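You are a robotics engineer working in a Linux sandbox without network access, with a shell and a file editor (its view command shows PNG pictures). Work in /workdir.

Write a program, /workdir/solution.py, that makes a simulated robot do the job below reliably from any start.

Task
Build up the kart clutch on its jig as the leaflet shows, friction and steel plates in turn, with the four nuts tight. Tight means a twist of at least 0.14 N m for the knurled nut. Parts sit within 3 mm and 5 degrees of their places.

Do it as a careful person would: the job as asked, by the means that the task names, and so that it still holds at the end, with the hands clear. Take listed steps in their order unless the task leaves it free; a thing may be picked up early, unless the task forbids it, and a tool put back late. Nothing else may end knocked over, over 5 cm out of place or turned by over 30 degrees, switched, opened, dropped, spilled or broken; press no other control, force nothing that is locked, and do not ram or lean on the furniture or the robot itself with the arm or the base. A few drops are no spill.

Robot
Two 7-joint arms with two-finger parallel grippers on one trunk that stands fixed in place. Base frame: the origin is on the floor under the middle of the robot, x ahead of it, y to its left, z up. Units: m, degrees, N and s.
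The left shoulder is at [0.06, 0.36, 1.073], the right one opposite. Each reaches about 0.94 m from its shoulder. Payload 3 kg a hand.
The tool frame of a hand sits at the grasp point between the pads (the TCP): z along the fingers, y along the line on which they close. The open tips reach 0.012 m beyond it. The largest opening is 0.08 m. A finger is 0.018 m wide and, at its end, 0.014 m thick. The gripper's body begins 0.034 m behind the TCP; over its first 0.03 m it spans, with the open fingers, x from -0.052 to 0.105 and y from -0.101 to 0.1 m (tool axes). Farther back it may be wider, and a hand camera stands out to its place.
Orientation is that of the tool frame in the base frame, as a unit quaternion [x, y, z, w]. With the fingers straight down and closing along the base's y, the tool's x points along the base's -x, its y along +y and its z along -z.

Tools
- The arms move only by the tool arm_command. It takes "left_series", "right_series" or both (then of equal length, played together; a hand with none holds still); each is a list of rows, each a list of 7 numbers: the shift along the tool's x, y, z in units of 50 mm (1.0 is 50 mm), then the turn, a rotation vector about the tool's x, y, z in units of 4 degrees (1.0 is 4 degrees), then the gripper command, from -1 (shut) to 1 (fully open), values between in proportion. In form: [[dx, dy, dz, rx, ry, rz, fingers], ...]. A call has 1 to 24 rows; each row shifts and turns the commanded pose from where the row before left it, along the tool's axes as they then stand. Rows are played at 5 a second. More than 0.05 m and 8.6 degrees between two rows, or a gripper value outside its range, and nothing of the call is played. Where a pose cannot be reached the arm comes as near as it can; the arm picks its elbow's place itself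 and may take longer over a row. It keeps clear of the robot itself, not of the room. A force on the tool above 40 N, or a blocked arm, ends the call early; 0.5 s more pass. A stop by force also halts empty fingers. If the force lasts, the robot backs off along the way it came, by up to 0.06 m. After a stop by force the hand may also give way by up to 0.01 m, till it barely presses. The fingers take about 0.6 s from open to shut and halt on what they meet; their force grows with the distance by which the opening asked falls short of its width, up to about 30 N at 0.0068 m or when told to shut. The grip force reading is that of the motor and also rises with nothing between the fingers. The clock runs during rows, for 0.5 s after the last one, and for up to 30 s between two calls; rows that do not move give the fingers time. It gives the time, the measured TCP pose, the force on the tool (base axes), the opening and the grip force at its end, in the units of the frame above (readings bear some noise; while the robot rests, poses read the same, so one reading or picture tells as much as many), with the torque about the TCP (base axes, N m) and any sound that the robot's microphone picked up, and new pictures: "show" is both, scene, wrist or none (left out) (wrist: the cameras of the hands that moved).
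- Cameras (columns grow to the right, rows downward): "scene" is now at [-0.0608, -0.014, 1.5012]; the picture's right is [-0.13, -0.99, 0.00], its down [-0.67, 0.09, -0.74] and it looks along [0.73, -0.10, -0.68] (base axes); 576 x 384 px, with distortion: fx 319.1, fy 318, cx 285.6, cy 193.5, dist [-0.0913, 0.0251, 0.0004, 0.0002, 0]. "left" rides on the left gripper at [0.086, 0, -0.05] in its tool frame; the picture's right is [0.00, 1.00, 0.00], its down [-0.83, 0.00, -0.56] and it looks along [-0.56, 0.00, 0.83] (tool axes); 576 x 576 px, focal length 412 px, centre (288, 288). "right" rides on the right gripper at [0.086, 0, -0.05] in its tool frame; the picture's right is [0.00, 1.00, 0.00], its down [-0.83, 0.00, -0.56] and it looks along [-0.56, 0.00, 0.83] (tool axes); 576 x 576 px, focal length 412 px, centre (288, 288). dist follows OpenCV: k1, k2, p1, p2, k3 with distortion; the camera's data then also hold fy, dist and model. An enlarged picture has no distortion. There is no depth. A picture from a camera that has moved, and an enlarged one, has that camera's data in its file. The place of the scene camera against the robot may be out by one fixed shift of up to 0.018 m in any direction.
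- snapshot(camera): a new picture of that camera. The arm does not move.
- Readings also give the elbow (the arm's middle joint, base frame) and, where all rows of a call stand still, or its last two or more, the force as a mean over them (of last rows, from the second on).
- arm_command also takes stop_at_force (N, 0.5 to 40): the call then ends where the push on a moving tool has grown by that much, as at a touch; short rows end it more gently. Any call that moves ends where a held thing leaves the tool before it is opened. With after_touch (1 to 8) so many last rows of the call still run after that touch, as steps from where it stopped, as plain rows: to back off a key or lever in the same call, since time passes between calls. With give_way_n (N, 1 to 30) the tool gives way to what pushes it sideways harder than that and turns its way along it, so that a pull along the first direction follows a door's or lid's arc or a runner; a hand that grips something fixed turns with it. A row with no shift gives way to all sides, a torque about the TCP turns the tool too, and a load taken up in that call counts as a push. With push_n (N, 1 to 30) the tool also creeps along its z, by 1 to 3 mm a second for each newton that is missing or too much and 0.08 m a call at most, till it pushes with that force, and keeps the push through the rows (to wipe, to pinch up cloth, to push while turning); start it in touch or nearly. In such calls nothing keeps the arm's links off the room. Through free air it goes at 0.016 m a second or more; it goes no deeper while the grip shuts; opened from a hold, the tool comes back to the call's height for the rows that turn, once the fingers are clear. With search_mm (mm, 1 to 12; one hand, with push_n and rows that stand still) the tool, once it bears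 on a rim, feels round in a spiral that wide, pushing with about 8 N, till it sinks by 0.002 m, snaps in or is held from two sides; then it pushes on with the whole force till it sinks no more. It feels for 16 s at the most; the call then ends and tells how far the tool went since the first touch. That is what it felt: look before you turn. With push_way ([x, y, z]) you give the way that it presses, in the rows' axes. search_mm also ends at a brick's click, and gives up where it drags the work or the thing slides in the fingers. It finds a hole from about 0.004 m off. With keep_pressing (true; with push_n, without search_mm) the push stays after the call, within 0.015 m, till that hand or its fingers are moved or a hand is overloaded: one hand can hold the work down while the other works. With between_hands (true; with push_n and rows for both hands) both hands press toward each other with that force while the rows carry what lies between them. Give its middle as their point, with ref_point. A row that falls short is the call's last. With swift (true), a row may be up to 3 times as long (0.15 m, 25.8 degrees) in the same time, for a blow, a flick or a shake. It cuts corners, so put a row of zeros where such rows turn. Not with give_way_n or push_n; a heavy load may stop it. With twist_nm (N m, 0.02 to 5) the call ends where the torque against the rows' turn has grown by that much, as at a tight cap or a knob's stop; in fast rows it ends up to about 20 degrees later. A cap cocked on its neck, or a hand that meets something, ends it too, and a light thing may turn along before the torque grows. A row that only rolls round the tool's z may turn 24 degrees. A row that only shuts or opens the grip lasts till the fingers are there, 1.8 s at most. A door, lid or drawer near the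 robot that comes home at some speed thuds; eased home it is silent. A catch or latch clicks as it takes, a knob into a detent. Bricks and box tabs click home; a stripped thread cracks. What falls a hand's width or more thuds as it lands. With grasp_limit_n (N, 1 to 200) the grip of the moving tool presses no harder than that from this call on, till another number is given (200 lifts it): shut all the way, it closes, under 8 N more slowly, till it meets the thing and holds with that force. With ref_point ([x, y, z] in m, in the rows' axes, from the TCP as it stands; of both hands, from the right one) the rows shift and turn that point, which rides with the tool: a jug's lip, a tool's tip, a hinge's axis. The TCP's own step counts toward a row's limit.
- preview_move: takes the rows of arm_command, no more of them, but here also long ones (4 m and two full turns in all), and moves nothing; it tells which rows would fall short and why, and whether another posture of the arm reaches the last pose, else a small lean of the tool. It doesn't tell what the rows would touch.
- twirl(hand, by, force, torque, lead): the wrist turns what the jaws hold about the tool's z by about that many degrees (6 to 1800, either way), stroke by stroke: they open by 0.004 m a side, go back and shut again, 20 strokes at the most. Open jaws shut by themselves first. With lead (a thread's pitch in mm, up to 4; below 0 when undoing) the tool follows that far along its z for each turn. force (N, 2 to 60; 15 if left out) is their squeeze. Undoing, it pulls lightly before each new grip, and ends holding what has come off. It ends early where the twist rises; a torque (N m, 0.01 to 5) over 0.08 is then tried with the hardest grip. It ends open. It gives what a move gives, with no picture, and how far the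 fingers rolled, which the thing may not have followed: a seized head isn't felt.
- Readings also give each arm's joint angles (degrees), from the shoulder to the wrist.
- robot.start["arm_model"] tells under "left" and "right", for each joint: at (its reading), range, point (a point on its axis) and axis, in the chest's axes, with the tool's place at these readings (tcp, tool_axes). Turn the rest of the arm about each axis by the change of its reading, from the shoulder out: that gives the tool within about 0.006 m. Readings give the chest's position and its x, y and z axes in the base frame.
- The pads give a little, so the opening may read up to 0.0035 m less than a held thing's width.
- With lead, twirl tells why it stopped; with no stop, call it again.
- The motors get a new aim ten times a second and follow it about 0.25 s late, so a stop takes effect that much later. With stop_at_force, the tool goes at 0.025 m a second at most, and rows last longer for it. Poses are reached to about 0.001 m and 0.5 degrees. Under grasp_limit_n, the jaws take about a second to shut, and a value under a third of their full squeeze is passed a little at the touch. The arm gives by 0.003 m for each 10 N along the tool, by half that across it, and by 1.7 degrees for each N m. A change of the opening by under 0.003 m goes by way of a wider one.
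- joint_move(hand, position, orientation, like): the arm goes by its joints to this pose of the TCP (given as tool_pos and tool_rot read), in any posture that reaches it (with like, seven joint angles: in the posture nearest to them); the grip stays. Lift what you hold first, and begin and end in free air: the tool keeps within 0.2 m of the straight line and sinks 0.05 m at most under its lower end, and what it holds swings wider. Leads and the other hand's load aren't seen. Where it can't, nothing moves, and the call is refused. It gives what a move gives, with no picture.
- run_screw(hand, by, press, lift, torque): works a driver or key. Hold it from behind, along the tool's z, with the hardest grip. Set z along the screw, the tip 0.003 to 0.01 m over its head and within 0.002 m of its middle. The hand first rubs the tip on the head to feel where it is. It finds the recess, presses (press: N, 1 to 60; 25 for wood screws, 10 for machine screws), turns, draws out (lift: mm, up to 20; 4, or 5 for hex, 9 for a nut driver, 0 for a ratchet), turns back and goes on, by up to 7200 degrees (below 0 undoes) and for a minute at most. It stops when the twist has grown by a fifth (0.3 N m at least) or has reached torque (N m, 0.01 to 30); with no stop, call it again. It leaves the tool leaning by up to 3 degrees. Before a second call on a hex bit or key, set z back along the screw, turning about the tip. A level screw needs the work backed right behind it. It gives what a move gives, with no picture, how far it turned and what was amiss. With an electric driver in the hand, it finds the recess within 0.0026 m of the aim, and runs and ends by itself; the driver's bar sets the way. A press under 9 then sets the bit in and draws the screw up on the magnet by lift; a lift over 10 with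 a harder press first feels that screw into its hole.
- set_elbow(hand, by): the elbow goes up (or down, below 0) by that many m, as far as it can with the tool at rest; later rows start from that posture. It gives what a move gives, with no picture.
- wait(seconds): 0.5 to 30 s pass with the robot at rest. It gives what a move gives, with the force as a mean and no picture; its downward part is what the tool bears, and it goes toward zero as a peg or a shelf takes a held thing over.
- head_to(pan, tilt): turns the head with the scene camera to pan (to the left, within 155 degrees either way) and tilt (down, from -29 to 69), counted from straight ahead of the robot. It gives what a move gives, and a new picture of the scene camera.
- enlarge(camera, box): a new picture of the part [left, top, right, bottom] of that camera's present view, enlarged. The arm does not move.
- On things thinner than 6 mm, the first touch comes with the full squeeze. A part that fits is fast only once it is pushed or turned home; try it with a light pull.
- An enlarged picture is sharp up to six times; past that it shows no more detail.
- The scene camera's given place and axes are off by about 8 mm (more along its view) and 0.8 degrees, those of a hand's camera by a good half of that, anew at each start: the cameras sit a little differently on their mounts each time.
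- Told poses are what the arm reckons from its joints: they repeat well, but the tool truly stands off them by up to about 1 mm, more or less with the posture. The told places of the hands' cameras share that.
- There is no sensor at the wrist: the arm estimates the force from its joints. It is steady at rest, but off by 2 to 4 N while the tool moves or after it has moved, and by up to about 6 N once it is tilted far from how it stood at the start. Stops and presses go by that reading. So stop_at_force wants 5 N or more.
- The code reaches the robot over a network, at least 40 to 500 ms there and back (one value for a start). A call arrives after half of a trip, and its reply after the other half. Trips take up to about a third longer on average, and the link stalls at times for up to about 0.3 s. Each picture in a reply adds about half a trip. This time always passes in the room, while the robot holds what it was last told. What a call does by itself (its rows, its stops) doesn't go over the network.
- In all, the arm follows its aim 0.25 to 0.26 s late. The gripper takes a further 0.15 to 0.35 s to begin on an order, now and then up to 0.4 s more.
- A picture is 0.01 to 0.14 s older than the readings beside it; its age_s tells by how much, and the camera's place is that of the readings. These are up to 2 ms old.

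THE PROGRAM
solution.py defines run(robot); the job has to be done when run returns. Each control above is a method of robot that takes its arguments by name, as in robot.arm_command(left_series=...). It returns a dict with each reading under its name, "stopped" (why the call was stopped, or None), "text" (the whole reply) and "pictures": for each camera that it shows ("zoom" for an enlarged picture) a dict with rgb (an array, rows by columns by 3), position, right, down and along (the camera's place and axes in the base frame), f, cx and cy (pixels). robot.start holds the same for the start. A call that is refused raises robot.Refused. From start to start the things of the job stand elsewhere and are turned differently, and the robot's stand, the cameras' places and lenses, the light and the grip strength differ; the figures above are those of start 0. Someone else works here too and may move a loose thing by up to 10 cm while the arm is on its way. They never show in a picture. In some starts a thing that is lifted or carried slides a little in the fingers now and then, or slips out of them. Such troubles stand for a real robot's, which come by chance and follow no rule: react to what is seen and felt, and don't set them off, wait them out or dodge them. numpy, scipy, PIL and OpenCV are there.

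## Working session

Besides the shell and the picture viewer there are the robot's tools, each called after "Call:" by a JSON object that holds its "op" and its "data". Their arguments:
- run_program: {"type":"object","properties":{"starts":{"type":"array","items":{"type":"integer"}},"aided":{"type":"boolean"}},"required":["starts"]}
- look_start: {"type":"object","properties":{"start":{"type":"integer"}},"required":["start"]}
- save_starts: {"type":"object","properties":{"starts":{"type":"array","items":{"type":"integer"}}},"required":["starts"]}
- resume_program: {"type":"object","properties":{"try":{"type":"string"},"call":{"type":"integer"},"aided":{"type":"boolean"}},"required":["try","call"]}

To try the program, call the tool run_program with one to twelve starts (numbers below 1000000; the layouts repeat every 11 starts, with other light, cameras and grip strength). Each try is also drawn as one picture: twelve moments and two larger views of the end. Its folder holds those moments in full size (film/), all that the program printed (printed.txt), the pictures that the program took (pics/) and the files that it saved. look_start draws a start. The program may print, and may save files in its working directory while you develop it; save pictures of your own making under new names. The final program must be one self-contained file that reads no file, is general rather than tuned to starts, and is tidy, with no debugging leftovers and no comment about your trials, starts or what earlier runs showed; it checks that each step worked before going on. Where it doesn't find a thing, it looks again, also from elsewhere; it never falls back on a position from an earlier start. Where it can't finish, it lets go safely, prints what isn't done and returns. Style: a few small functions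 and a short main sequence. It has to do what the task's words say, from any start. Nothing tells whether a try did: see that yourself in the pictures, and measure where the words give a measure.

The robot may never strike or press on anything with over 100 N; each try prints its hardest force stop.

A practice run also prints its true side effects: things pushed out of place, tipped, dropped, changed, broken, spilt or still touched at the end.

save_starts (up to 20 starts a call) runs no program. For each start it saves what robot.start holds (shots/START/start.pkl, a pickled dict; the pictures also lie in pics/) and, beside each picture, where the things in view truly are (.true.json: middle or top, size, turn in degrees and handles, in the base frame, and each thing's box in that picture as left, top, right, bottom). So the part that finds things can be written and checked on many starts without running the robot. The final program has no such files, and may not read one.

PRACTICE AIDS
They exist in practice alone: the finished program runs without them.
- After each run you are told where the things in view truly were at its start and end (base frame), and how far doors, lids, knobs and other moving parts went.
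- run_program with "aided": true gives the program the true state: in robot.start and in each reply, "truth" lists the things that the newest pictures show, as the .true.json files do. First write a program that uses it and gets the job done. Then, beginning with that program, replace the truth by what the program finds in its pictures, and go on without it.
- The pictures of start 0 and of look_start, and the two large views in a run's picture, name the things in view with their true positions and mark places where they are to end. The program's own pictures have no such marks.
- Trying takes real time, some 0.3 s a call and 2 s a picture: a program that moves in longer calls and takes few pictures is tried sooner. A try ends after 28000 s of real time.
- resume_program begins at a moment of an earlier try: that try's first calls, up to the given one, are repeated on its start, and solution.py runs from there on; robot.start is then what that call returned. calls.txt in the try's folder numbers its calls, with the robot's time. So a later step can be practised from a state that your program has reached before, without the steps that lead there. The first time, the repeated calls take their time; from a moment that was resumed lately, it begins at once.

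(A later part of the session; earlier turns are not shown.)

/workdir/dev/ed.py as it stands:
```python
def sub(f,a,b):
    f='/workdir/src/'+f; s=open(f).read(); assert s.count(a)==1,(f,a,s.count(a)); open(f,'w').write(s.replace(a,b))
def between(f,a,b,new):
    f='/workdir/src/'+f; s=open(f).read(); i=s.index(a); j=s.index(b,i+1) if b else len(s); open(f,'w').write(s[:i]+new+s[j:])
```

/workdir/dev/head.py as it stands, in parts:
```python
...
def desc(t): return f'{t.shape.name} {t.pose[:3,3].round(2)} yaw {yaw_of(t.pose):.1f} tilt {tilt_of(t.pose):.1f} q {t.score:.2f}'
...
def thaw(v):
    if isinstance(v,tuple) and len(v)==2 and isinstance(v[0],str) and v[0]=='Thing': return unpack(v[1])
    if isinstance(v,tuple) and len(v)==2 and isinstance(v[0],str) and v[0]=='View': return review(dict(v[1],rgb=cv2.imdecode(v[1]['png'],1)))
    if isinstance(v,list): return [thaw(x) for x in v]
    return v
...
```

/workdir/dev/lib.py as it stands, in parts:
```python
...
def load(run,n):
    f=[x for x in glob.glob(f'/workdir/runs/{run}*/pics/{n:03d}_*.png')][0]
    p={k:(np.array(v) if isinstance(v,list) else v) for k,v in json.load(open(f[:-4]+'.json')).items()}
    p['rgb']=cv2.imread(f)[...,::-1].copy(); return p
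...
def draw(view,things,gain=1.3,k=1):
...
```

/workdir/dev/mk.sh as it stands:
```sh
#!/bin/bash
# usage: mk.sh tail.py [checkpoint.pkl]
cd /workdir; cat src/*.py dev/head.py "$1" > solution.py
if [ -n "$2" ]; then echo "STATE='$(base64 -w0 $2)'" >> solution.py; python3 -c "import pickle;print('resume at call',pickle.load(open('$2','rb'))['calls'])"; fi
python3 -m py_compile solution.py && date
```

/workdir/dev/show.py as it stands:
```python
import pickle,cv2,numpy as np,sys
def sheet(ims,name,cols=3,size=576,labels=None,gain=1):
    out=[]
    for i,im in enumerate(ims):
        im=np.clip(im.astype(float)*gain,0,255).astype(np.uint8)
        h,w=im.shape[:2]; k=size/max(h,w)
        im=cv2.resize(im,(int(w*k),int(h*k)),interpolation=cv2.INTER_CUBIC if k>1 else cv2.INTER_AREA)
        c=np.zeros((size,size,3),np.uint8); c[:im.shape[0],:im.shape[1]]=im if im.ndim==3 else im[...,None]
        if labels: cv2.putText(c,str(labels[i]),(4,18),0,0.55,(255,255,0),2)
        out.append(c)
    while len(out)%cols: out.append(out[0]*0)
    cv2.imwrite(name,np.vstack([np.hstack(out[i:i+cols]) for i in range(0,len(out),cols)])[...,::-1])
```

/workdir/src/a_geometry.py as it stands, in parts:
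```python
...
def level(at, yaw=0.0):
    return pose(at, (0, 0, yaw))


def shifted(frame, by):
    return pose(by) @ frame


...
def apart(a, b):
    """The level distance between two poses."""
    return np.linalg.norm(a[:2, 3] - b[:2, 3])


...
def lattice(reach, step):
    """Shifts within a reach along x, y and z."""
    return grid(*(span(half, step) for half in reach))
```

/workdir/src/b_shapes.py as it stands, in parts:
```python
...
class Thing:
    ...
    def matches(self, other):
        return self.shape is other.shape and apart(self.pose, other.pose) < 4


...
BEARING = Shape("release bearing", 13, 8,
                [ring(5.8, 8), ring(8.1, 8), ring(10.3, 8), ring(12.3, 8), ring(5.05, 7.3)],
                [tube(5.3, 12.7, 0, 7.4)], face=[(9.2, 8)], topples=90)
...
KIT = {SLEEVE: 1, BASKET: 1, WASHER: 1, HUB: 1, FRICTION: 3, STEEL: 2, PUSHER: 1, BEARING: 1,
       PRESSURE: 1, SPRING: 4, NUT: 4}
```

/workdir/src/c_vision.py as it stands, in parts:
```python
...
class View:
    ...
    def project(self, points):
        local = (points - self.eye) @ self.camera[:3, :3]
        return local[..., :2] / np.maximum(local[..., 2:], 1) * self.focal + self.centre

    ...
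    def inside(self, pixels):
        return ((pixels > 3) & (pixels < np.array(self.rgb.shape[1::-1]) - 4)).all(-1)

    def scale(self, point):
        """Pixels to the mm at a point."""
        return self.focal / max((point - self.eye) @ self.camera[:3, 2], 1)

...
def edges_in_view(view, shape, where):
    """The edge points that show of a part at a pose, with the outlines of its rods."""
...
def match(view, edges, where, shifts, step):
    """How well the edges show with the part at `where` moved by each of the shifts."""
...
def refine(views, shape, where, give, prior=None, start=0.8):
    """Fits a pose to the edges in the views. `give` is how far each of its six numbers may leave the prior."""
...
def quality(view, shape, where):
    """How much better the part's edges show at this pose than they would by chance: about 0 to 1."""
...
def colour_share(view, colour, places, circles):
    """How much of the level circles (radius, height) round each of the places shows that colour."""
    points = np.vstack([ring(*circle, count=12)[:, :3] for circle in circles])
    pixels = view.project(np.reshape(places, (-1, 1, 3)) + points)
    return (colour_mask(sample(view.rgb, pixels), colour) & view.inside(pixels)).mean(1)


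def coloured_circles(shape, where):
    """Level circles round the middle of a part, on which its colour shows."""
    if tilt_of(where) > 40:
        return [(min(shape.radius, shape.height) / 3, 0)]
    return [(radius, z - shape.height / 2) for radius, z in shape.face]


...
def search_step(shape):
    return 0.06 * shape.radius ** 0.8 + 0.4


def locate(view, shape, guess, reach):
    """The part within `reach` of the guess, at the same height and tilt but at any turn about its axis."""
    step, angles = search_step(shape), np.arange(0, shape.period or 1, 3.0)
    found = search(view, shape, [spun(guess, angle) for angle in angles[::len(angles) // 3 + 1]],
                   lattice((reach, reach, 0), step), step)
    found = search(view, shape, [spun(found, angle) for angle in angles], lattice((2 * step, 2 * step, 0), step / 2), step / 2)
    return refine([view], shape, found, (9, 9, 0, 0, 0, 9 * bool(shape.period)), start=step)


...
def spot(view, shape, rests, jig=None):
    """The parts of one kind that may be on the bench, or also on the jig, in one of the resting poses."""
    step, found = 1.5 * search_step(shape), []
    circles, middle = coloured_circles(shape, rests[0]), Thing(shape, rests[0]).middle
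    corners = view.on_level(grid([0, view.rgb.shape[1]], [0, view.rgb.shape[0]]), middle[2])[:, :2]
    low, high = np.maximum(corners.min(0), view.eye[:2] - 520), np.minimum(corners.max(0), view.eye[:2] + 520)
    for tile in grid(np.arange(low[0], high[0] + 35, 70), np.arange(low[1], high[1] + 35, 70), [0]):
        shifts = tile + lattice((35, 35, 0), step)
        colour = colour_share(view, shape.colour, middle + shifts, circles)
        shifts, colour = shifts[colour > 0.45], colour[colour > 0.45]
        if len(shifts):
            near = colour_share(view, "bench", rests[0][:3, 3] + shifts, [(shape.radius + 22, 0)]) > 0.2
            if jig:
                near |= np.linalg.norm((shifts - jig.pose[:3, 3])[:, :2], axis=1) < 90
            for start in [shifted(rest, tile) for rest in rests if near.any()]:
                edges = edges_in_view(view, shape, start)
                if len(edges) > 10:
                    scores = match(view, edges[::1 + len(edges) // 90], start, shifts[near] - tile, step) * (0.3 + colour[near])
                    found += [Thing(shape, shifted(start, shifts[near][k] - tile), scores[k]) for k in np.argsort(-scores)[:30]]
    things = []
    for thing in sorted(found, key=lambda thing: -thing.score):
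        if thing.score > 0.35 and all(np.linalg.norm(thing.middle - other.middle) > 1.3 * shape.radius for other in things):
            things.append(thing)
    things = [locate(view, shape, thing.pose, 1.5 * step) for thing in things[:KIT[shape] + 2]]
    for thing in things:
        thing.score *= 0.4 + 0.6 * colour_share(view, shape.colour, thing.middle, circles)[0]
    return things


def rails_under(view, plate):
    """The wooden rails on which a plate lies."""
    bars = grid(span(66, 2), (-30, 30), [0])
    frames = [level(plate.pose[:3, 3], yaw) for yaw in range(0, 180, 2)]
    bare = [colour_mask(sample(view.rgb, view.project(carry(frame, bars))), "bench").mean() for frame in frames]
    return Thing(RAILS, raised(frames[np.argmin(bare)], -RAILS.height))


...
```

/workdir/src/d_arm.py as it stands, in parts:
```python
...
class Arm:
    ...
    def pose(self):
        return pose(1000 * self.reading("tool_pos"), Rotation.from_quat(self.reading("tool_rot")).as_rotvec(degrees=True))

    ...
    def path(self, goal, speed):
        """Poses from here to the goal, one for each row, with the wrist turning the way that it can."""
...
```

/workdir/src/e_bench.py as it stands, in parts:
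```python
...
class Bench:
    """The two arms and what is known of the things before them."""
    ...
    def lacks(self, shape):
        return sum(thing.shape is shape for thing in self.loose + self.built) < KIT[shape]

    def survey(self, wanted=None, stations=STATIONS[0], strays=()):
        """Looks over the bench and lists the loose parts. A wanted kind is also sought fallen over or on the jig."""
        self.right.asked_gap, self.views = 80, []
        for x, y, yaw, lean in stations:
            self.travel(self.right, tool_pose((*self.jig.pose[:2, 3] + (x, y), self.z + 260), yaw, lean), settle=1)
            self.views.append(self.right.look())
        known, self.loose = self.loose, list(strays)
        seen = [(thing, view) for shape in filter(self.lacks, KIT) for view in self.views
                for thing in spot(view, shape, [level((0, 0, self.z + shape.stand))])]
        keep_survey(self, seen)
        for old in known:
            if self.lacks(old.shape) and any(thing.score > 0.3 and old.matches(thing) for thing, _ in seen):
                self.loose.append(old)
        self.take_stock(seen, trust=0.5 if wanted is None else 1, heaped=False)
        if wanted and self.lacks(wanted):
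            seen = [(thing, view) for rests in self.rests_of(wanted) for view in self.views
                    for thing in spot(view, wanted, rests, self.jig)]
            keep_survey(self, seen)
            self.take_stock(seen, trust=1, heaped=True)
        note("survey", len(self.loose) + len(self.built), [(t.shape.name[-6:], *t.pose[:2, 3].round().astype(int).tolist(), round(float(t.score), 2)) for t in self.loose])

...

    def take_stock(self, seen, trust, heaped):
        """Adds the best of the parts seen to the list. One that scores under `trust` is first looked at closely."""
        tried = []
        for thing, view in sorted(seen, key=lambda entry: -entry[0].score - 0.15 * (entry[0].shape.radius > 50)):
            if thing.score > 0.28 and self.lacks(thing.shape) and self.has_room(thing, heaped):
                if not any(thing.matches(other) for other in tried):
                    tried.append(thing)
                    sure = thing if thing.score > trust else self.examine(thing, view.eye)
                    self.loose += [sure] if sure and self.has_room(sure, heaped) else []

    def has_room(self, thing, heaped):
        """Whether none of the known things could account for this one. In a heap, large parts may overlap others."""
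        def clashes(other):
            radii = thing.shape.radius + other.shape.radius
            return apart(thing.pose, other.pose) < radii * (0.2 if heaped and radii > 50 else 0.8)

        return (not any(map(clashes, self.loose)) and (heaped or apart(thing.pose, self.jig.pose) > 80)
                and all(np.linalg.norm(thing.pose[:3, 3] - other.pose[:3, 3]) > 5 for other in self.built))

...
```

```bash
cd /workdir && cat > dev/surv.py <<'EOF'
# offline first survey on saved views
exec(open('/workdir/dev/lib.py').read())
byname={s.name:s for s in KIT}
def truth_of(s):
    out=[]
    for c in ('scene','right','left'):
        for t in json.load(open(f'/workdir/shots/{s%11}/pics/000_{c}.true.json'))['things']:
            if t['name'] in byname:
                p=np.array(t['centre'][:2])*1000
                if all(np.linalg.norm(p-o[1])>5 for o in out): out.append((byname[t['name']],p))
    return out
def get(run):
    st=pickle.load(open(f'/workdir/runs/{run}/ck_0.pkl','rb'))['bench']
    return [thaw(v) for v in st['views']], st['z'], thaw(st['jig']), thaw(st['loose'])
if __name__=='__main__':
  for run in sys.argv[1:]:
    views,z,jig,loose=get(run); T=truth_of(int(run.split('start')[1]))+[(t.shape,t.pose[:2,3]) for t in loose]
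    def real(t): return any(s is t.shape and np.linalg.norm(p-t.pose[:2,3])<7 for s,p in T)
    b=Bench.__new__(Bench); b.z=z; b.jig=jig; b.loose=[]; b.built=[]; b.stands=[]; b.views=views
    t0=time.time()
    seen=[(t,v) for sh in KIT for v in views for t in spot(v,sh,[level((0,0,z+sh.stand))])]
    ex=[]
    def examine(t,eye): ex.append(f"{t.shape.name[-6:]}{'+' if real(t) else '-'}{t.score:.2f}"); return t if real(t) else None
    b.examine=examine
    b.take_stock(seen,float(os.environ.get('TRUST',0.5)),False)
    low={}
    for t in b.loose: low[t.shape.name[-6:]]=min(low.get(t.shape.name[-6:],9),t.score)
    fal={}
    for t,v in seen:
        if not real(t) and all(apart(t.pose,o.pose)>0.8*(t.shape.radius+o.shape.radius) for o in b.loose) and apart(t.pose,jig.pose)>80: fal[t.shape.name[-6:]]=max(fal.get(t.shape.name[-6:],0),t.score)
    print(run,f'{time.time()-t0:.0f}s n',len(b.loose),'WRONG',[desc(t) for t in b.loose if not real(t)],'ex',ex)
    print('    ',' '.join(f'{k}:{v:.2f}/{fal.get(k,0):.2f}' for k,v in sorted(low.items())),flush=True)
EOF
(python3 dev/surv.py 020_start11 020_start12 020_start13 020_start14 020_start15 020_start16 019_start1 019_start3 > tmp/s1.txt 2>&1 &) ; python3 dev/surv.py 020_start17 020_start18 020_start19 020_start20 020_start21 020_start24 019_start7 019_start9; sleep 5; cat tmp/s1.txt
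```

```text
020_start17 15s n 20 WRONG [] ex [' plate+0.42', 'spring+0.49']
      plate:0.42/0.00 basket:0.54/0.34 ch hub:0.55/0.33 earing:0.61/0.39 ed nut:0.55/0.31 pusher:0.54/0.40 sleeve:0.59/0.00 spring:0.49/0.37 washer:0.62/0.44
020_start18 16s n 20 WRONG [] ex ['earing-0.46', 'earing-0.41', 'earing-0.37', 'earing+0.36']
      plate:0.55/0.28 basket:0.61/0.37 ch hub:0.63/0.37 earing:0.36/0.46 ed nut:0.70/0.30 pusher:0.62/0.51 sleeve:0.68/0.00 spring:0.66/0.48 washer:0.73/0.50
020_start19 15s n 20 WRONG [] ex []
      plate:0.55/0.32 basket:0.61/0.36 ch hub:0.55/0.35 earing:0.65/0.46 ed nut:0.72/0.00 pusher:0.64/0.42 sleeve:0.65/0.00 spring:0.66/0.45 washer:0.62/0.41
020_start20 17s n 20 WRONG [] ex []
      plate:0.53/0.34 basket:0.69/0.40 ch hub:0.61/0.38 earing:0.72/0.45 ed nut:0.64/0.36 pusher:0.59/0.44 sleeve:0.69/0.00 spring:0.60/0.49 washer:0.71/0.42
020_start21 14s n 20 WRONG [] ex [' plate+0.48']
      plate:0.48/0.30 basket:0.68/0.39 ch hub:0.60/0.38 earing:0.70/0.45 ed nut:0.64/0.00 pusher:0.53/0.45 sleeve:0.65/0.00 spring:0.54/0.50 washer:0.69/0.45
020_start24 16s n 20 WRONG [] ex []
      plate:0.50/0.00 basket:0.62/0.39 ch hub:0.59/0.38 earing:0.64/0.00 ed nut:0.73/0.00 pusher:0.59/0.52 sleeve:0.66/0.00 spring:0.54/0.43 washer:0.61/0.41
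019_start7 14s n 20 WRONG [] ex [' plate+0.47']
      plate:0.47/0.00 basket:0.59/0.36 ch hub:0.59/0.34 earing:0.65/0.47 ed nut:0.60/0.00 pusher:0.53/0.39 sleeve:0.64/0.00 spring:0.56/0.44 washer:0.70/0.38
019_start9 15s n 20 WRONG [] ex []
      plate:0.52/0.39 basket:0.69/0.42 ch hub:0.63/0.36 earing:0.72/0.46 ed nut:0.60/0.00 pusher:0.57/0.43 sleeve:0.71/0.00 spring:0.56/0.43 washer:0.74/0.42
020_start11 14s n 20 WRONG [] ex []
      plate:0.52/0.33 basket:0.68/0.39 ch hub:0.63/0.41 earing:0.68/0.52 ed nut:0.71/0.33 pusher:0.58/0.47 sleeve:0.66/0.00 spring:0.63/0.39 washer:0.65/0.49
020_start12 14s n 20 WRONG [] ex [' plate+0.47']
      plate:0.47/0.00 basket:0.61/0.38 ch hub:0.57/0.35 earing:0.61/0.52 ed nut:0.62/0.00 pusher:0.55/0.46 sleeve:0.64/0.00 spring:0.52/0.35 washer:0.65/0.42
020_start13 15s n 20 WRONG [] ex []
      plate:0.51/0.00 basket:0.65/0.35 ch hub:0.61/0.34 earing:0.71/0.53 ed nut:0.68/0.35 pusher:0.57/0.46 sleeve:0.67/0.00 spring:0.54/0.45 washer:0.76/0.43
020_start14 15s n 20 WRONG [] ex []
      plate:0.55/0.32 basket:0.59/0.36 ch hub:0.56/0.37 earing:0.66/0.49 ed nut:0.66/0.39 pusher:0.60/0.45 sleeve:0.73/0.47 spring:0.68/0.39 washer:0.67/0.44
020_start15 14s n 20 WRONG ['release bearing [1015.15 -242.2   740.17] yaw 0.0 tilt 0.0 q 0.52'] ex []
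      plate:0.50/0.33 basket:0.66/0.39 ch hub:0.61/0.39 earing:0.52/0.50 ed nut:0.66/0.42 pusher:0.58/0.47 sleeve:0.67/0.00 spring:0.60/0.36 washer:0.70/0.45
020_start16 14s n 20 WRONG [] ex []
      plate:0.51/0.34 basket:0.63/0.42 ch hub:0.61/0.40 earing:0.70/0.54 ed nut:0.61/0.00 pusher:0.59/0.44 sleeve:0.66/0.00 spring:0.59/0.48 washer:0.72/0.51
019_start1 14s n 20 WRONG [] ex []
      plate:0.50/0.00 basket:0.55/0.39 ch hub:0.58/0.34 earing:0.57/0.45 ed nut:0.64/0.00 pusher:0.59/0.50 sleeve:0.62/0.00 spring:0.60/0.44 washer:0.63/0.40
019_start3 15s n 20 WRONG [] ex [' plate+0.46']
      plate:0.46/0.00 basket:0.58/0.36 ch hub:0.55/0.33 earing:0.67/0.45 ed nut:0.60/0.27 pusher:0.52/0.49 sleeve:0.70/0.38 spring:0.54/0.45 washer:0.72/0.43
```

```bash
cd /workdir && cat > tmp/t.py <<'EOF'
exec(open('/workdir/dev/surv.py').read().split("if __name__")[0])
ims=[]
for run in ('020_start18','020_start15','019_start1'):
    views,z,jig,loose=get(run)
    t=[x for x in loose if x.shape is BEARING][0]
    for v in views:
        px=v.project(t.middle)
        if not v.inside(px): continue
        c=[x for x in spot(v,BEARING,[level((0,0,z))])]
        print(run,t.pose[:3,3],px,'q at',quality(v,BEARING,t.pose),[ (x.pose[:2,3]-t.pose[:2,3],round(x.score,2)) for x in c], colour_share(v,'grey',t.middle,coloured_circles(BEARING,t.pose)))
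        for reach in (2,4,6):
            f=locate(v,BEARING,t.pose,reach); print('   ',reach,f.pose[:2,3]-t.pose[:2,3],f.score)
        im=draw(v,c,1.3,6); u=(px*6).astype(int); ims.append(np.ascontiguousarray(im[max(u[1]-180,0):u[1]+180,max(u[0]-180,0):u[0]+180]))
sheet([cv2.resize(i,(360,360)) for i in ims],'/workdir/tmp/a.png',len(ims),360,['']*len(ims))
EOF
python3 tmp/t.py
```

```text
020_start18 [ 694.91 -230.86  741.8 ] [218.06 230.88] q at 0.08681805803089358 [(array([52.69, 37.09]), np.float64(0.36)), (array([36.92, 91.54]), np.float64(0.5)), (array([ 24.26, -63.52]), np.float64(0.4))] [0.]
    2 [ 0.91 -1.32] 0.08300379854705772
    4 [ 0.91 -1.32] 0.08300379854705772
    6 [ 0.91 -1.32] 0.08300379854705772
020_start15 [ 710.55 -184.73  740.17] [277.2  245.08] q at 0.7168999745793583 [(array([ 1.83, -0.07]), np.float64(0.46)), (array([  9.01, -58.14]), np.float64(0.41)), (array([31.02, 53.87]), np.float64(0.49))] [0.92]
    2 [-0.01  0.16] 0.7157404692424117
    4 [-0.01  0.16] 0.7157404692424117
    6 [-0.01  0.16] 0.7157404692424117
019_start1 [ 695.06 -230.22  739.42] [211.31 232.26] q at 0.0717164446819811 [(array([48.32,  6.82]), np.float64(0.57)), (array([34.68, 97.55]), np.float64(0.51)), (array([ 181.01, -121.55]), np.float64(0.45))] [0.]
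    2 [0.96 1.16] 0.07626621504925361
    4 [6.39 3.83] 0.07754295104600491
    6 [3.24 6.87] 0.08194349194517914
```

View /workdir/tmp/a.png

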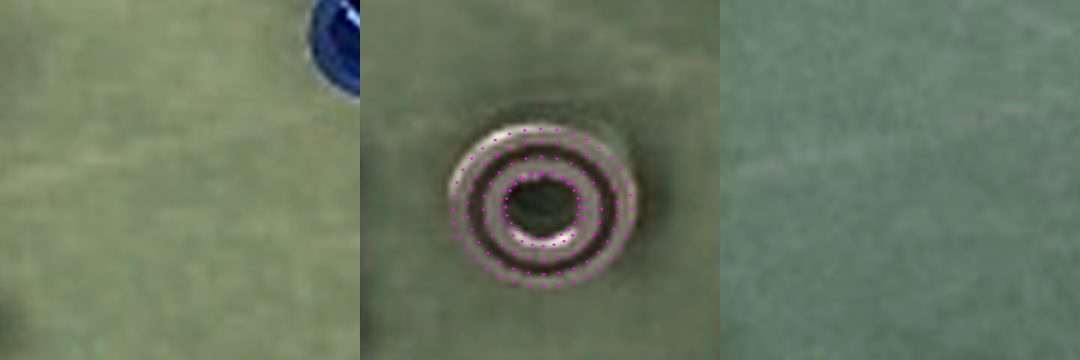

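```bash
cd /workdir && python3 - <<'EOF'
import sys; sys.path.insert(0,'dev')
from ed import *
sub('c_vision.py','lattice((2 * step, 2 * step, 0), step / 2), step / 2)\n    return refine([view], shape, found, (9, 9, 0, 0, 0, 9 * bool(shape.period)), start=step)','lattice((4 * step, 4 * step, 0), step / 2), step / 2)\n    return refine([view], shape, found, (9, 9, 0, 0, 0, 9 * bool(shape.period)), start=step)')
EOF
export TRUST=0.56; (python3 dev/surv.py 020_start11 020_start12 020_start13 020_start14 020_start15 020_start16 019_start1 019_start3 > tmp/s1.txt 2>&1 &) ; python3 dev/surv.py 020_start17 020_start18 020_start19 020_start20 020_start21 020_start24 019_start7 019_start9; sleep 5; cat tmp/s1.txt
```

```text
020_start17 20s n 20 WRONG [] ex ['ch hub+0.55', 'basket+0.54', ' plate+0.42', 'ed nut+0.55', 'spring+0.55', 'pusher+0.54', 'spring+0.49']
      plate:0.42/0.00 basket:0.54/0.32 ch hub:0.55/0.33 earing:0.61/0.39 ed nut:0.55/0.31 pusher:0.54/0.40 sleeve:0.59/0.00 spring:0.49/0.37 washer:0.62/0.44
020_start18 21s n 20 WRONG [] ex [' plate+0.55', 'earing-0.46', 'earing-0.39', 'earing-0.37', 'earing+0.36']
      plate:0.55/0.30 basket:0.61/0.37 ch hub:0.63/0.37 earing:0.36/0.46 ed nut:0.70/0.30 pusher:0.62/0.51 sleeve:0.68/0.00 spring:0.66/0.48 washer:0.73/0.50
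020_start19 22s n 20 WRONG [] ex [' plate+0.55', 'ch hub+0.55']
      plate:0.55/0.32 basket:0.61/0.36 ch hub:0.55/0.35 earing:0.65/0.46 ed nut:0.72/0.00 pusher:0.64/0.42 sleeve:0.65/0.00 spring:0.66/0.45 washer:0.62/0.41
020_start20 26s n 20 WRONG [] ex [' plate+0.53']
      plate:0.53/0.34 basket:0.69/0.40 ch hub:0.61/0.38 earing:0.72/0.45 ed nut:0.64/0.36 pusher:0.59/0.44 sleeve:0.69/0.00 spring:0.60/0.49 washer:0.71/0.42
020_start21 25s n 20 WRONG [] ex [' plate+0.53', ' plate+0.52', ' plate+0.48', 'spring+0.56', 'spring+0.54', 'pusher+0.53']
      plate:0.48/0.30 basket:0.68/0.39 ch hub:0.60/0.34 earing:0.70/0.45 ed nut:0.64/0.00 pusher:0.53/0.45 sleeve:0.65/0.00 spring:0.54/0.50 washer:0.69/0.45
020_start24 23s n 20 WRONG [] ex [' plate+0.50', 'spring+0.54']
      plate:0.50/0.00 basket:0.62/0.39 ch hub:0.59/0.36 earing:0.64/0.00 ed nut:0.73/0.00 pusher:0.59/0.50 sleeve:0.66/0.00 spring:0.54/0.43 washer:0.61/0.41
019_start7 21s n 20 WRONG [] ex [' plate+0.47', 'pusher+0.53']
      plate:0.47/0.00 basket:0.59/0.36 ch hub:0.59/0.35 earing:0.65/0.47 ed nut:0.60/0.00 pusher:0.53/0.39 sleeve:0.64/0.00 spring:0.56/0.44 washer:0.70/0.37
019_start9 21s n 20 WRONG [] ex [' plate+0.52']
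      plate:0.52/0.39 basket:0.69/0.42 ch hub:0.63/0.36 earing:0.72/0.46 ed nut:0.60/0.00 pusher:0.57/0.43 sleeve:0.71/0.00 spring:0.56/0.43 washer:0.74/0.42
020_start11 18s n 20 WRONG [] ex [' plate+0.52']
      plate:0.52/0.33 basket:0.68/0.39 ch hub:0.63/0.40 earing:0.68/0.52 ed nut:0.71/0.33 pusher:0.58/0.47 sleeve:0.66/0.00 spring:0.63/0.39 washer:0.65/0.49
020_start12 18s n 20 WRONG [] ex [' plate+0.47', 'pusher+0.55', 'spring+0.52']
      plate:0.47/0.00 basket:0.61/0.38 ch hub:0.57/0.35 earing:0.61/0.52 ed nut:0.62/0.00 pusher:0.55/0.46 sleeve:0.64/0.00 spring:0.52/0.35 washer:0.65/0.42
020_start13 21s n 20 WRONG [] ex [' plate+0.51', 'spring+0.54']
      plate:0.51/0.00 basket:0.65/0.35 ch hub:0.61/0.34 earing:0.71/0.53 ed nut:0.68/0.35 pusher:0.57/0.46 sleeve:0.67/0.00 spring:0.54/0.45 washer:0.76/0.43
020_start14 21s n 20 WRONG [] ex ['ch hub+0.56', ' plate+0.55']
      plate:0.55/0.32 basket:0.59/0.35 ch hub:0.56/0.37 earing:0.66/0.49 ed nut:0.66/0.39 pusher:0.60/0.45 sleeve:0.73/0.47 spring:0.68/0.39 washer:0.67/0.44
020_start15 25s n 20 WRONG [] ex [' plate+0.50', 'earing-0.52', 'earing-0.50', 'earing-0.46', 'earing+0.46']
      plate:0.50/0.33 basket:0.66/0.39 ch hub:0.61/0.39 earing:0.46/0.52 ed nut:0.66/0.40 pusher:0.58/0.47 sleeve:0.67/0.00 spring:0.60/0.37 washer:0.70/0.45
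020_start16 20s n 20 WRONG [] ex [' plate+0.51']
      plate:0.51/0.34 basket:0.63/0.42 ch hub:0.61/0.40 earing:0.70/0.54 ed nut:0.61/0.00 pusher:0.59/0.44 sleeve:0.66/0.00 spring:0.59/0.48 washer:0.72/0.51
019_start1 22s n 20 WRONG [] ex ['basket+0.55', ' plate+0.50']
      plate:0.50/0.00 basket:0.55/0.39 ch hub:0.58/0.34 earing:0.57/0.45 ed nut:0.64/0.00 pusher:0.59/0.50 sleeve:0.62/0.00 spring:0.60/0.44 washer:0.63/0.40
019_start3 21s n 20 WRONG [] ex ['ch hub+0.55', ' plate+0.46', 'spring+0.54', 'pusher+0.52']
      plate:0.46/0.00 basket:0.58/0.36 ch hub:0.55/0.35 earing:0.67/0.45 ed nut:0.60/0.27 pusher:0.52/0.49 sleeve:0.70/0.38 spring:0.54/0.45 washer:0.72/0.43
```

```bash
cd /workdir && cat > tmp/t.py <<'EOF'
exec(open('/workdir/dev/surv.py').read().split("if __name__")[0])
views,z,jig,loose=get('020_start15')
t=[x for x in loose if x.shape is BEARING][0]
v=[v for v in views if v.inside(v.project(t.middle))][0]
step=search_step(BEARING); print(step,v.scale(t.middle))
e=edges_in_view(v,BEARING,t.pose); print(len(e))
for st in (1.5*step,step,step/2):
    sh=lattice((5,5,0),st); n=int(len(sh)**.5)
    print(st); print((match(v,e,t.pose,sh,st).reshape(n,n)*100).astype(int)[::1+(st<.5),::1+(st<.5)])
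for d in ((0,0),(1,0),(2,0),(3,0),(0,2),(4,1)):
    g=shifted(t.pose,(*d,0)); f=locate(v,BEARING,g,2); print(d,f.pose[:2,3]-t.pose[:2,3],f.score)
EOF
python3 tmp/t.py
```

```text
0.8669882273223684 1.2072560319563128
138
1.3004823409835526
[[23 26 29 30 30 28 26 24 23]
 [27 31 36 38 40 37 34 30 26]
 [31 38 44 49 51 48 42 37 32]
 [36 45 53 59 62 59 52 43 36]
 [40 50 60 67 69 66 58 49 40]
 [40 51 62 69 71 68 60 50 41]
 [39 50 60 67 69 66 58 49 39]
 [34 45 53 60 62 59 53 44 35]
 [28 36 43 49 51 49 44 37 29]]
0.8669882273223684
[[23 25 28 29 29 30 30 29 28 26 24 23 23]
 [25 28 30 32 34 35 35 34 33 30 28 26 25]
 [28 31 35 38 40 42 43 41 39 36 33 30 28]
 [31 36 40 44 47 50 51 49 46 42 38 35 32]
 [35 40 46 51 55 58 59 57 54 49 44 39 34]
 [37 44 50 56 60 64 65 64 60 54 48 43 37]
 [40 47 54 60 65 68 69 68 64 58 52 46 40]
 [41 48 55 62 67 70 71 70 66 60 54 47 41]
 [41 48 55 62 67 69 70 69 66 60 54 47 41]
 [39 46 53 60 64 68 69 67 64 58 52 45 39]
 [36 43 50 56 60 64 65 63 60 55 49 43 36]
 [32 39 45 50 54 57 59 57 54 50 45 39 33]
 [28 33 39 43 47 50 51 50 48 44 39 34 29]]
0.4334941136611842
[[13 14 16 14 14 15 14 14 13 12 11 12 12]
 [15 15 15 16 18 21 20 17 17 16 15 13 15]
 [14 15 19 23 25 26 27 25 24 21 16 13 15]
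 [18 20 25 30 31 30 32 32 30 26 22 18 15]
 [21 26 30 31 34 39 39 36 33 29 28 24 20]
 [23 27 31 38 40 45 49 46 40 33 28 26 22]
 [25 30 35 42 50 54 56 53 47 39 34 30 24]
 [27 30 33 45 50 52 54 52 47 42 33 31 26]
 [27 29 35 47 46 50 55 48 44 42 33 29 26]
 [25 28 34 44 44 51 56 46 44 43 31 28 24]
 [22 24 31 41 43 45 43 42 45 40 29 25 21]
 [18 22 28 33 35 42 43 40 39 32 27 25 18]
 [14 20 22 27 28 34 36 32 32 28 24 21 16]]
(0, 0) [-0.01  0.16] 0.7157404692424117
(1, 0) [-0.11 -0.13] 0.7138590229662137
(2, 0) [ 0.   -0.15] 0.7169868180293527
(3, 0) [-0.03  0.17] 0.7149154904712199
(0, 2) [ 2.11 -0.07] 0.6903306124152728
(4, 1) [-0.14 -0.01] 0.7129258307364694
```

```bash
cd /workdir && python3 - <<'EOF'
import sys; sys.path.insert(0,'dev')
from ed import *
sub('c_vision.py','lattice((4 * step, 4 * step, 0), step / 2), step / 2)\n    return refine([view], shape, found, (9, 9, 0, 0, 0, 9 * bool(shape.period)), start=step)','lattice((2 * step, 2 * step, 0), step / 2), step / 2)\n    return refine([view], shape, found, (9, 9, 0, 0, 0, 9 * bool(shape.period)), start=step)')
between('c_vision.py','    things = [locate(view, shape, thing.pose, 1.5 * step)','def rails_under','''
    def settle(guess):
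        fits = [locate(view, shape, guess, 1.5 * step), refine([view], shape, guess, (9, 9, 0, 0, 0, 0), start=step)]
        for fit in fits:
            fit.score *= 0.4 + 0.6 * colour_share(view, shape.colour, fit.middle, circles)[0]
        return max(fits, key=lambda fit: fit.score)

    return [settle(thing.pose) for thing in things[:KIT[shape] + 2]]


''')
between('e_bench.py','    def take_stock','    def has_room','''    def take_stock(self, seen, trust, heaped):
        """Adds the best of the parts seen to the list. One that merits less than `trust` is first looked at closely."""
        def merit(thing):
            return thing.score + 0.15 * (thing.shape.radius > 50)

        tried = []
        for thing, view in sorted(seen, key=lambda entry: -merit(entry[0])):
            if thing.score > 0.28 and self.lacks(thing.shape) and self.has_room(thing, heaped):
                if not any(thing.matches(other) for other in tried):
                    tried.append(thing)
                    sure = thing if merit(thing) > trust else self.examine(thing, view.eye)
                    self.loose += [sure] if sure and self.has_room(sure, heaped) else []

''')
sub('e_bench.py','trust=0.5 if wanted is None else 1,','trust=0.6 if wanted is None else 2,')
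sub('e_bench.py','trust=1, heaped=True','trust=2, heaped=True')
EOF
export TRUST=0.6; (python3 dev/surv.py 020_start11 020_start12 020_start13 020_start14 020_start15 020_start16 019_start1 019_start3 > tmp/s1.txt 2>&1 &) ; python3 dev/surv.py 020_start17 020_start18 020_start19 020_start20 020_start21 020_start24 019_start7 019_start9; sleep 5; cat tmp/s1.txt
```

```text
020_start17 21s n 20 WRONG [] ex ['ed nut+0.59', 'sleeve+0.59', ' plate+0.42', 'spring+0.57', 'spring+0.55', 'ed nut+0.55', 'pusher+0.54', 'spring+0.49']
      plate:0.42/0.00 basket:0.54/0.34 ch hub:0.55/0.33 earing:0.63/0.39 ed nut:0.55/0.37 pusher:0.54/0.40 sleeve:0.59/0.00 spring:0.49/0.44 washer:0.62/0.44
020_start18 22s n 20 WRONG [] ex []
      plate:0.55/0.31 basket:0.61/0.39 ch hub:0.63/0.37 earing:0.70/0.47 ed nut:0.70/0.30 pusher:0.62/0.51 sleeve:0.68/0.00 spring:0.66/0.48 washer:0.73/0.50
020_start19 20s n 20 WRONG [] ex []
      plate:0.55/0.32 basket:0.61/0.36 ch hub:0.55/0.35 earing:0.65/0.47 ed nut:0.72/0.00 pusher:0.64/0.42 sleeve:0.65/0.00 spring:0.66/0.52 washer:0.62/0.41
020_start20 22s n 20 WRONG [] ex ['spring+0.60', 'pusher+0.59']
      plate:0.53/0.34 basket:0.69/0.41 ch hub:0.61/0.38 earing:0.72/0.49 ed nut:0.64/0.41 pusher:0.59/0.44 sleeve:0.69/0.00 spring:0.60/0.49 washer:0.71/0.43
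020_start21 21s n 20 WRONG [] ex ['spring+0.60', 'spring+0.57', 'spring+0.56', 'pusher+0.54', 'spring+0.54']
      plate:0.48/0.32 basket:0.68/0.39 ch hub:0.60/0.38 earing:0.71/0.46 ed nut:0.64/0.00 pusher:0.54/0.45 sleeve:0.65/0.00 spring:0.54/0.51 washer:0.69/0.45
020_start24 23s n 20 WRONG [] ex ['pusher+0.59', 'spring+0.58', 'spring+0.54']
      plate:0.50/0.00 basket:0.62/0.39 ch hub:0.59/0.38 earing:0.64/0.00 ed nut:0.73/0.00 pusher:0.59/0.52 sleeve:0.66/0.00 spring:0.54/0.47 washer:0.61/0.41
019_start7 19s n 20 WRONG [] ex ['spring+0.59', 'spring+0.56', 'pusher+0.53']
      plate:0.47/0.00 basket:0.59/0.36 ch hub:0.59/0.34 earing:0.65/0.47 ed nut:0.60/0.00 pusher:0.53/0.39 sleeve:0.64/0.00 spring:0.56/0.47 washer:0.70/0.38
019_start9 19s n 20 WRONG [] ex ['pusher+0.57', 'spring+0.56']
      plate:0.52/0.39 basket:0.69/0.42 ch hub:0.63/0.36 earing:0.72/0.53 ed nut:0.60/0.00 pusher:0.57/0.43 sleeve:0.71/0.00 spring:0.56/0.48 washer:0.75/0.42
020_start11 20s n 20 WRONG [] ex ['pusher+0.59']
      plate:0.52/0.33 basket:0.68/0.39 ch hub:0.63/0.41 earing:0.70/0.53 ed nut:0.71/0.39 pusher:0.59/0.47 sleeve:0.66/0.00 spring:0.63/0.48 washer:0.65/0.50
020_start12 20s n 20 WRONG [] ex ['spring+0.59', 'pusher+0.56', 'spring+0.52']
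      plate:0.47/0.00 basket:0.61/0.38 ch hub:0.57/0.35 earing:0.61/0.52 ed nut:0.62/0.00 pusher:0.56/0.46 sleeve:0.64/0.00 spring:0.52/0.42 washer:0.65/0.42
020_start13 21s n 20 WRONG [] ex ['pusher+0.57', 'spring+0.54']
      plate:0.51/0.00 basket:0.65/0.36 ch hub:0.61/0.35 earing:0.71/0.53 ed nut:0.68/0.38 pusher:0.57/0.46 sleeve:0.67/0.00 spring:0.54/0.47 washer:0.76/0.44
020_start14 20s n 20 WRONG [] ex []
      plate:0.55/0.32 basket:0.59/0.37 ch hub:0.56/0.37 earing:0.66/0.50 ed nut:0.66/0.41 pusher:0.60/0.45 sleeve:0.73/0.47 spring:0.68/0.39 washer:0.67/0.44
020_start15 20s n 20 WRONG [] ex ['pusher+0.58']
      plate:0.50/0.34 basket:0.66/0.39 ch hub:0.61/0.39 earing:0.68/0.52 ed nut:0.66/0.42 pusher:0.58/0.49 sleeve:0.67/0.00 spring:0.61/0.45 washer:0.70/0.45
020_start16 22s n 20 WRONG [] ex ['spring+0.59', 'pusher+0.59']
      plate:0.51/0.34 basket:0.63/0.42 ch hub:0.61/0.40 earing:0.70/0.57 ed nut:0.61/0.00 pusher:0.59/0.44 sleeve:0.66/0.00 spring:0.59/0.48 washer:0.72/0.51
019_start1 21s n 20 WRONG [] ex ['spring+0.60', 'pusher+0.59', 'earing+0.57']
      plate:0.50/0.00 basket:0.55/0.39 ch hub:0.58/0.34 earing:0.57/0.45 ed nut:0.64/0.00 pusher:0.59/0.50 sleeve:0.62/0.00 spring:0.60/0.47 washer:0.63/0.41
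019_start3 22s n 20 WRONG [] ex ['ed nut+0.60', 'spring+0.58', 'spring+0.57', 'spring+0.54', 'pusher+0.53']
      plate:0.46/0.00 basket:0.58/0.36 ch hub:0.55/0.35 earing:0.70/0.46 ed nut:0.60/0.37 pusher:0.53/0.49 sleeve:0.70/0.38 spring:0.54/0.45 washer:0.72/0.43
```

```bash
cd /workdir && for d in runs/019* runs/020*; do echo "$d: $(grep -c . $d/printed.txt) $(grep -E 'Stopped|built up|Error' $d/printed.txt | tail -1 | cut -c1-150) | $(grep -c -E 'slipped|left the tool' $d/printed.txt)"; done
cat > dev/t_all.py <<'EOF'

_take_stock=Bench.take_stock
def take_stock_all(self,seen,trust,heaped): return _take_stock(self,seen,2,heaped)
Bench.take_stock=take_stock_all
EOF
dev/mk.sh dev/t_all.py
```

```text
runs/019_start1: 122 Stopped, as the right arm fell short. Not done: friction plate, pusher, release bearing, pressure plate, clutch spring, clutch spring, clutch spring,  | 1
runs/019_start3: 273 The clutch is built up and its four nuts are tight. | 0
runs/019_start7: 278 The clutch is built up and its four nuts are tight. | 0
runs/019_start9: 277 The clutch is built up and its four nuts are tight. | 0
runs/020_start11: 25  | 1
runs/020_start12: 276 The clutch is built up and its four nuts are tight. | 0
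runs/020_start13: 280 The clutch is built up and its four nuts are tight. | 0
runs/020_start14: 290 The clutch is built up and its four nuts are tight. | 1
runs/020_start15: 78 Stopped, as the thrust washer could not be built in. Not done: thrust washer, clutch hub, friction plate, steel plate, friction plate, steel plate, fr | 3
runs/020_start16: 284 The clutch is built up and its four nuts are tight. | 0
runs/020_start17: 62 Stopped, as 1.0025000000000004 is not a number from -1 to 1. Not done: thrust washer, clutch hub, friction plate, steel plate, friction plate, steel p | 0
runs/020_start18: 83 Stopped, as the thrust washer could not be built in. Not done: thrust washer, clutch hub, friction plate, steel plate, friction plate, steel plate, fr | 2
runs/020_start19: 341 Stopped, as the knurled nut could not be built in. Not done: knurled nut | 0
runs/020_start20: 330 Stopped, as the knurled nut could not be built in. Not done: knurled nut | 0
runs/020_start21: 276 The clutch is built up and its four nuts are tight. | 0
runs/020_start24: 277 The clutch is built up and its four nuts are tight. | 0
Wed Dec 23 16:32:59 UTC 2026
```

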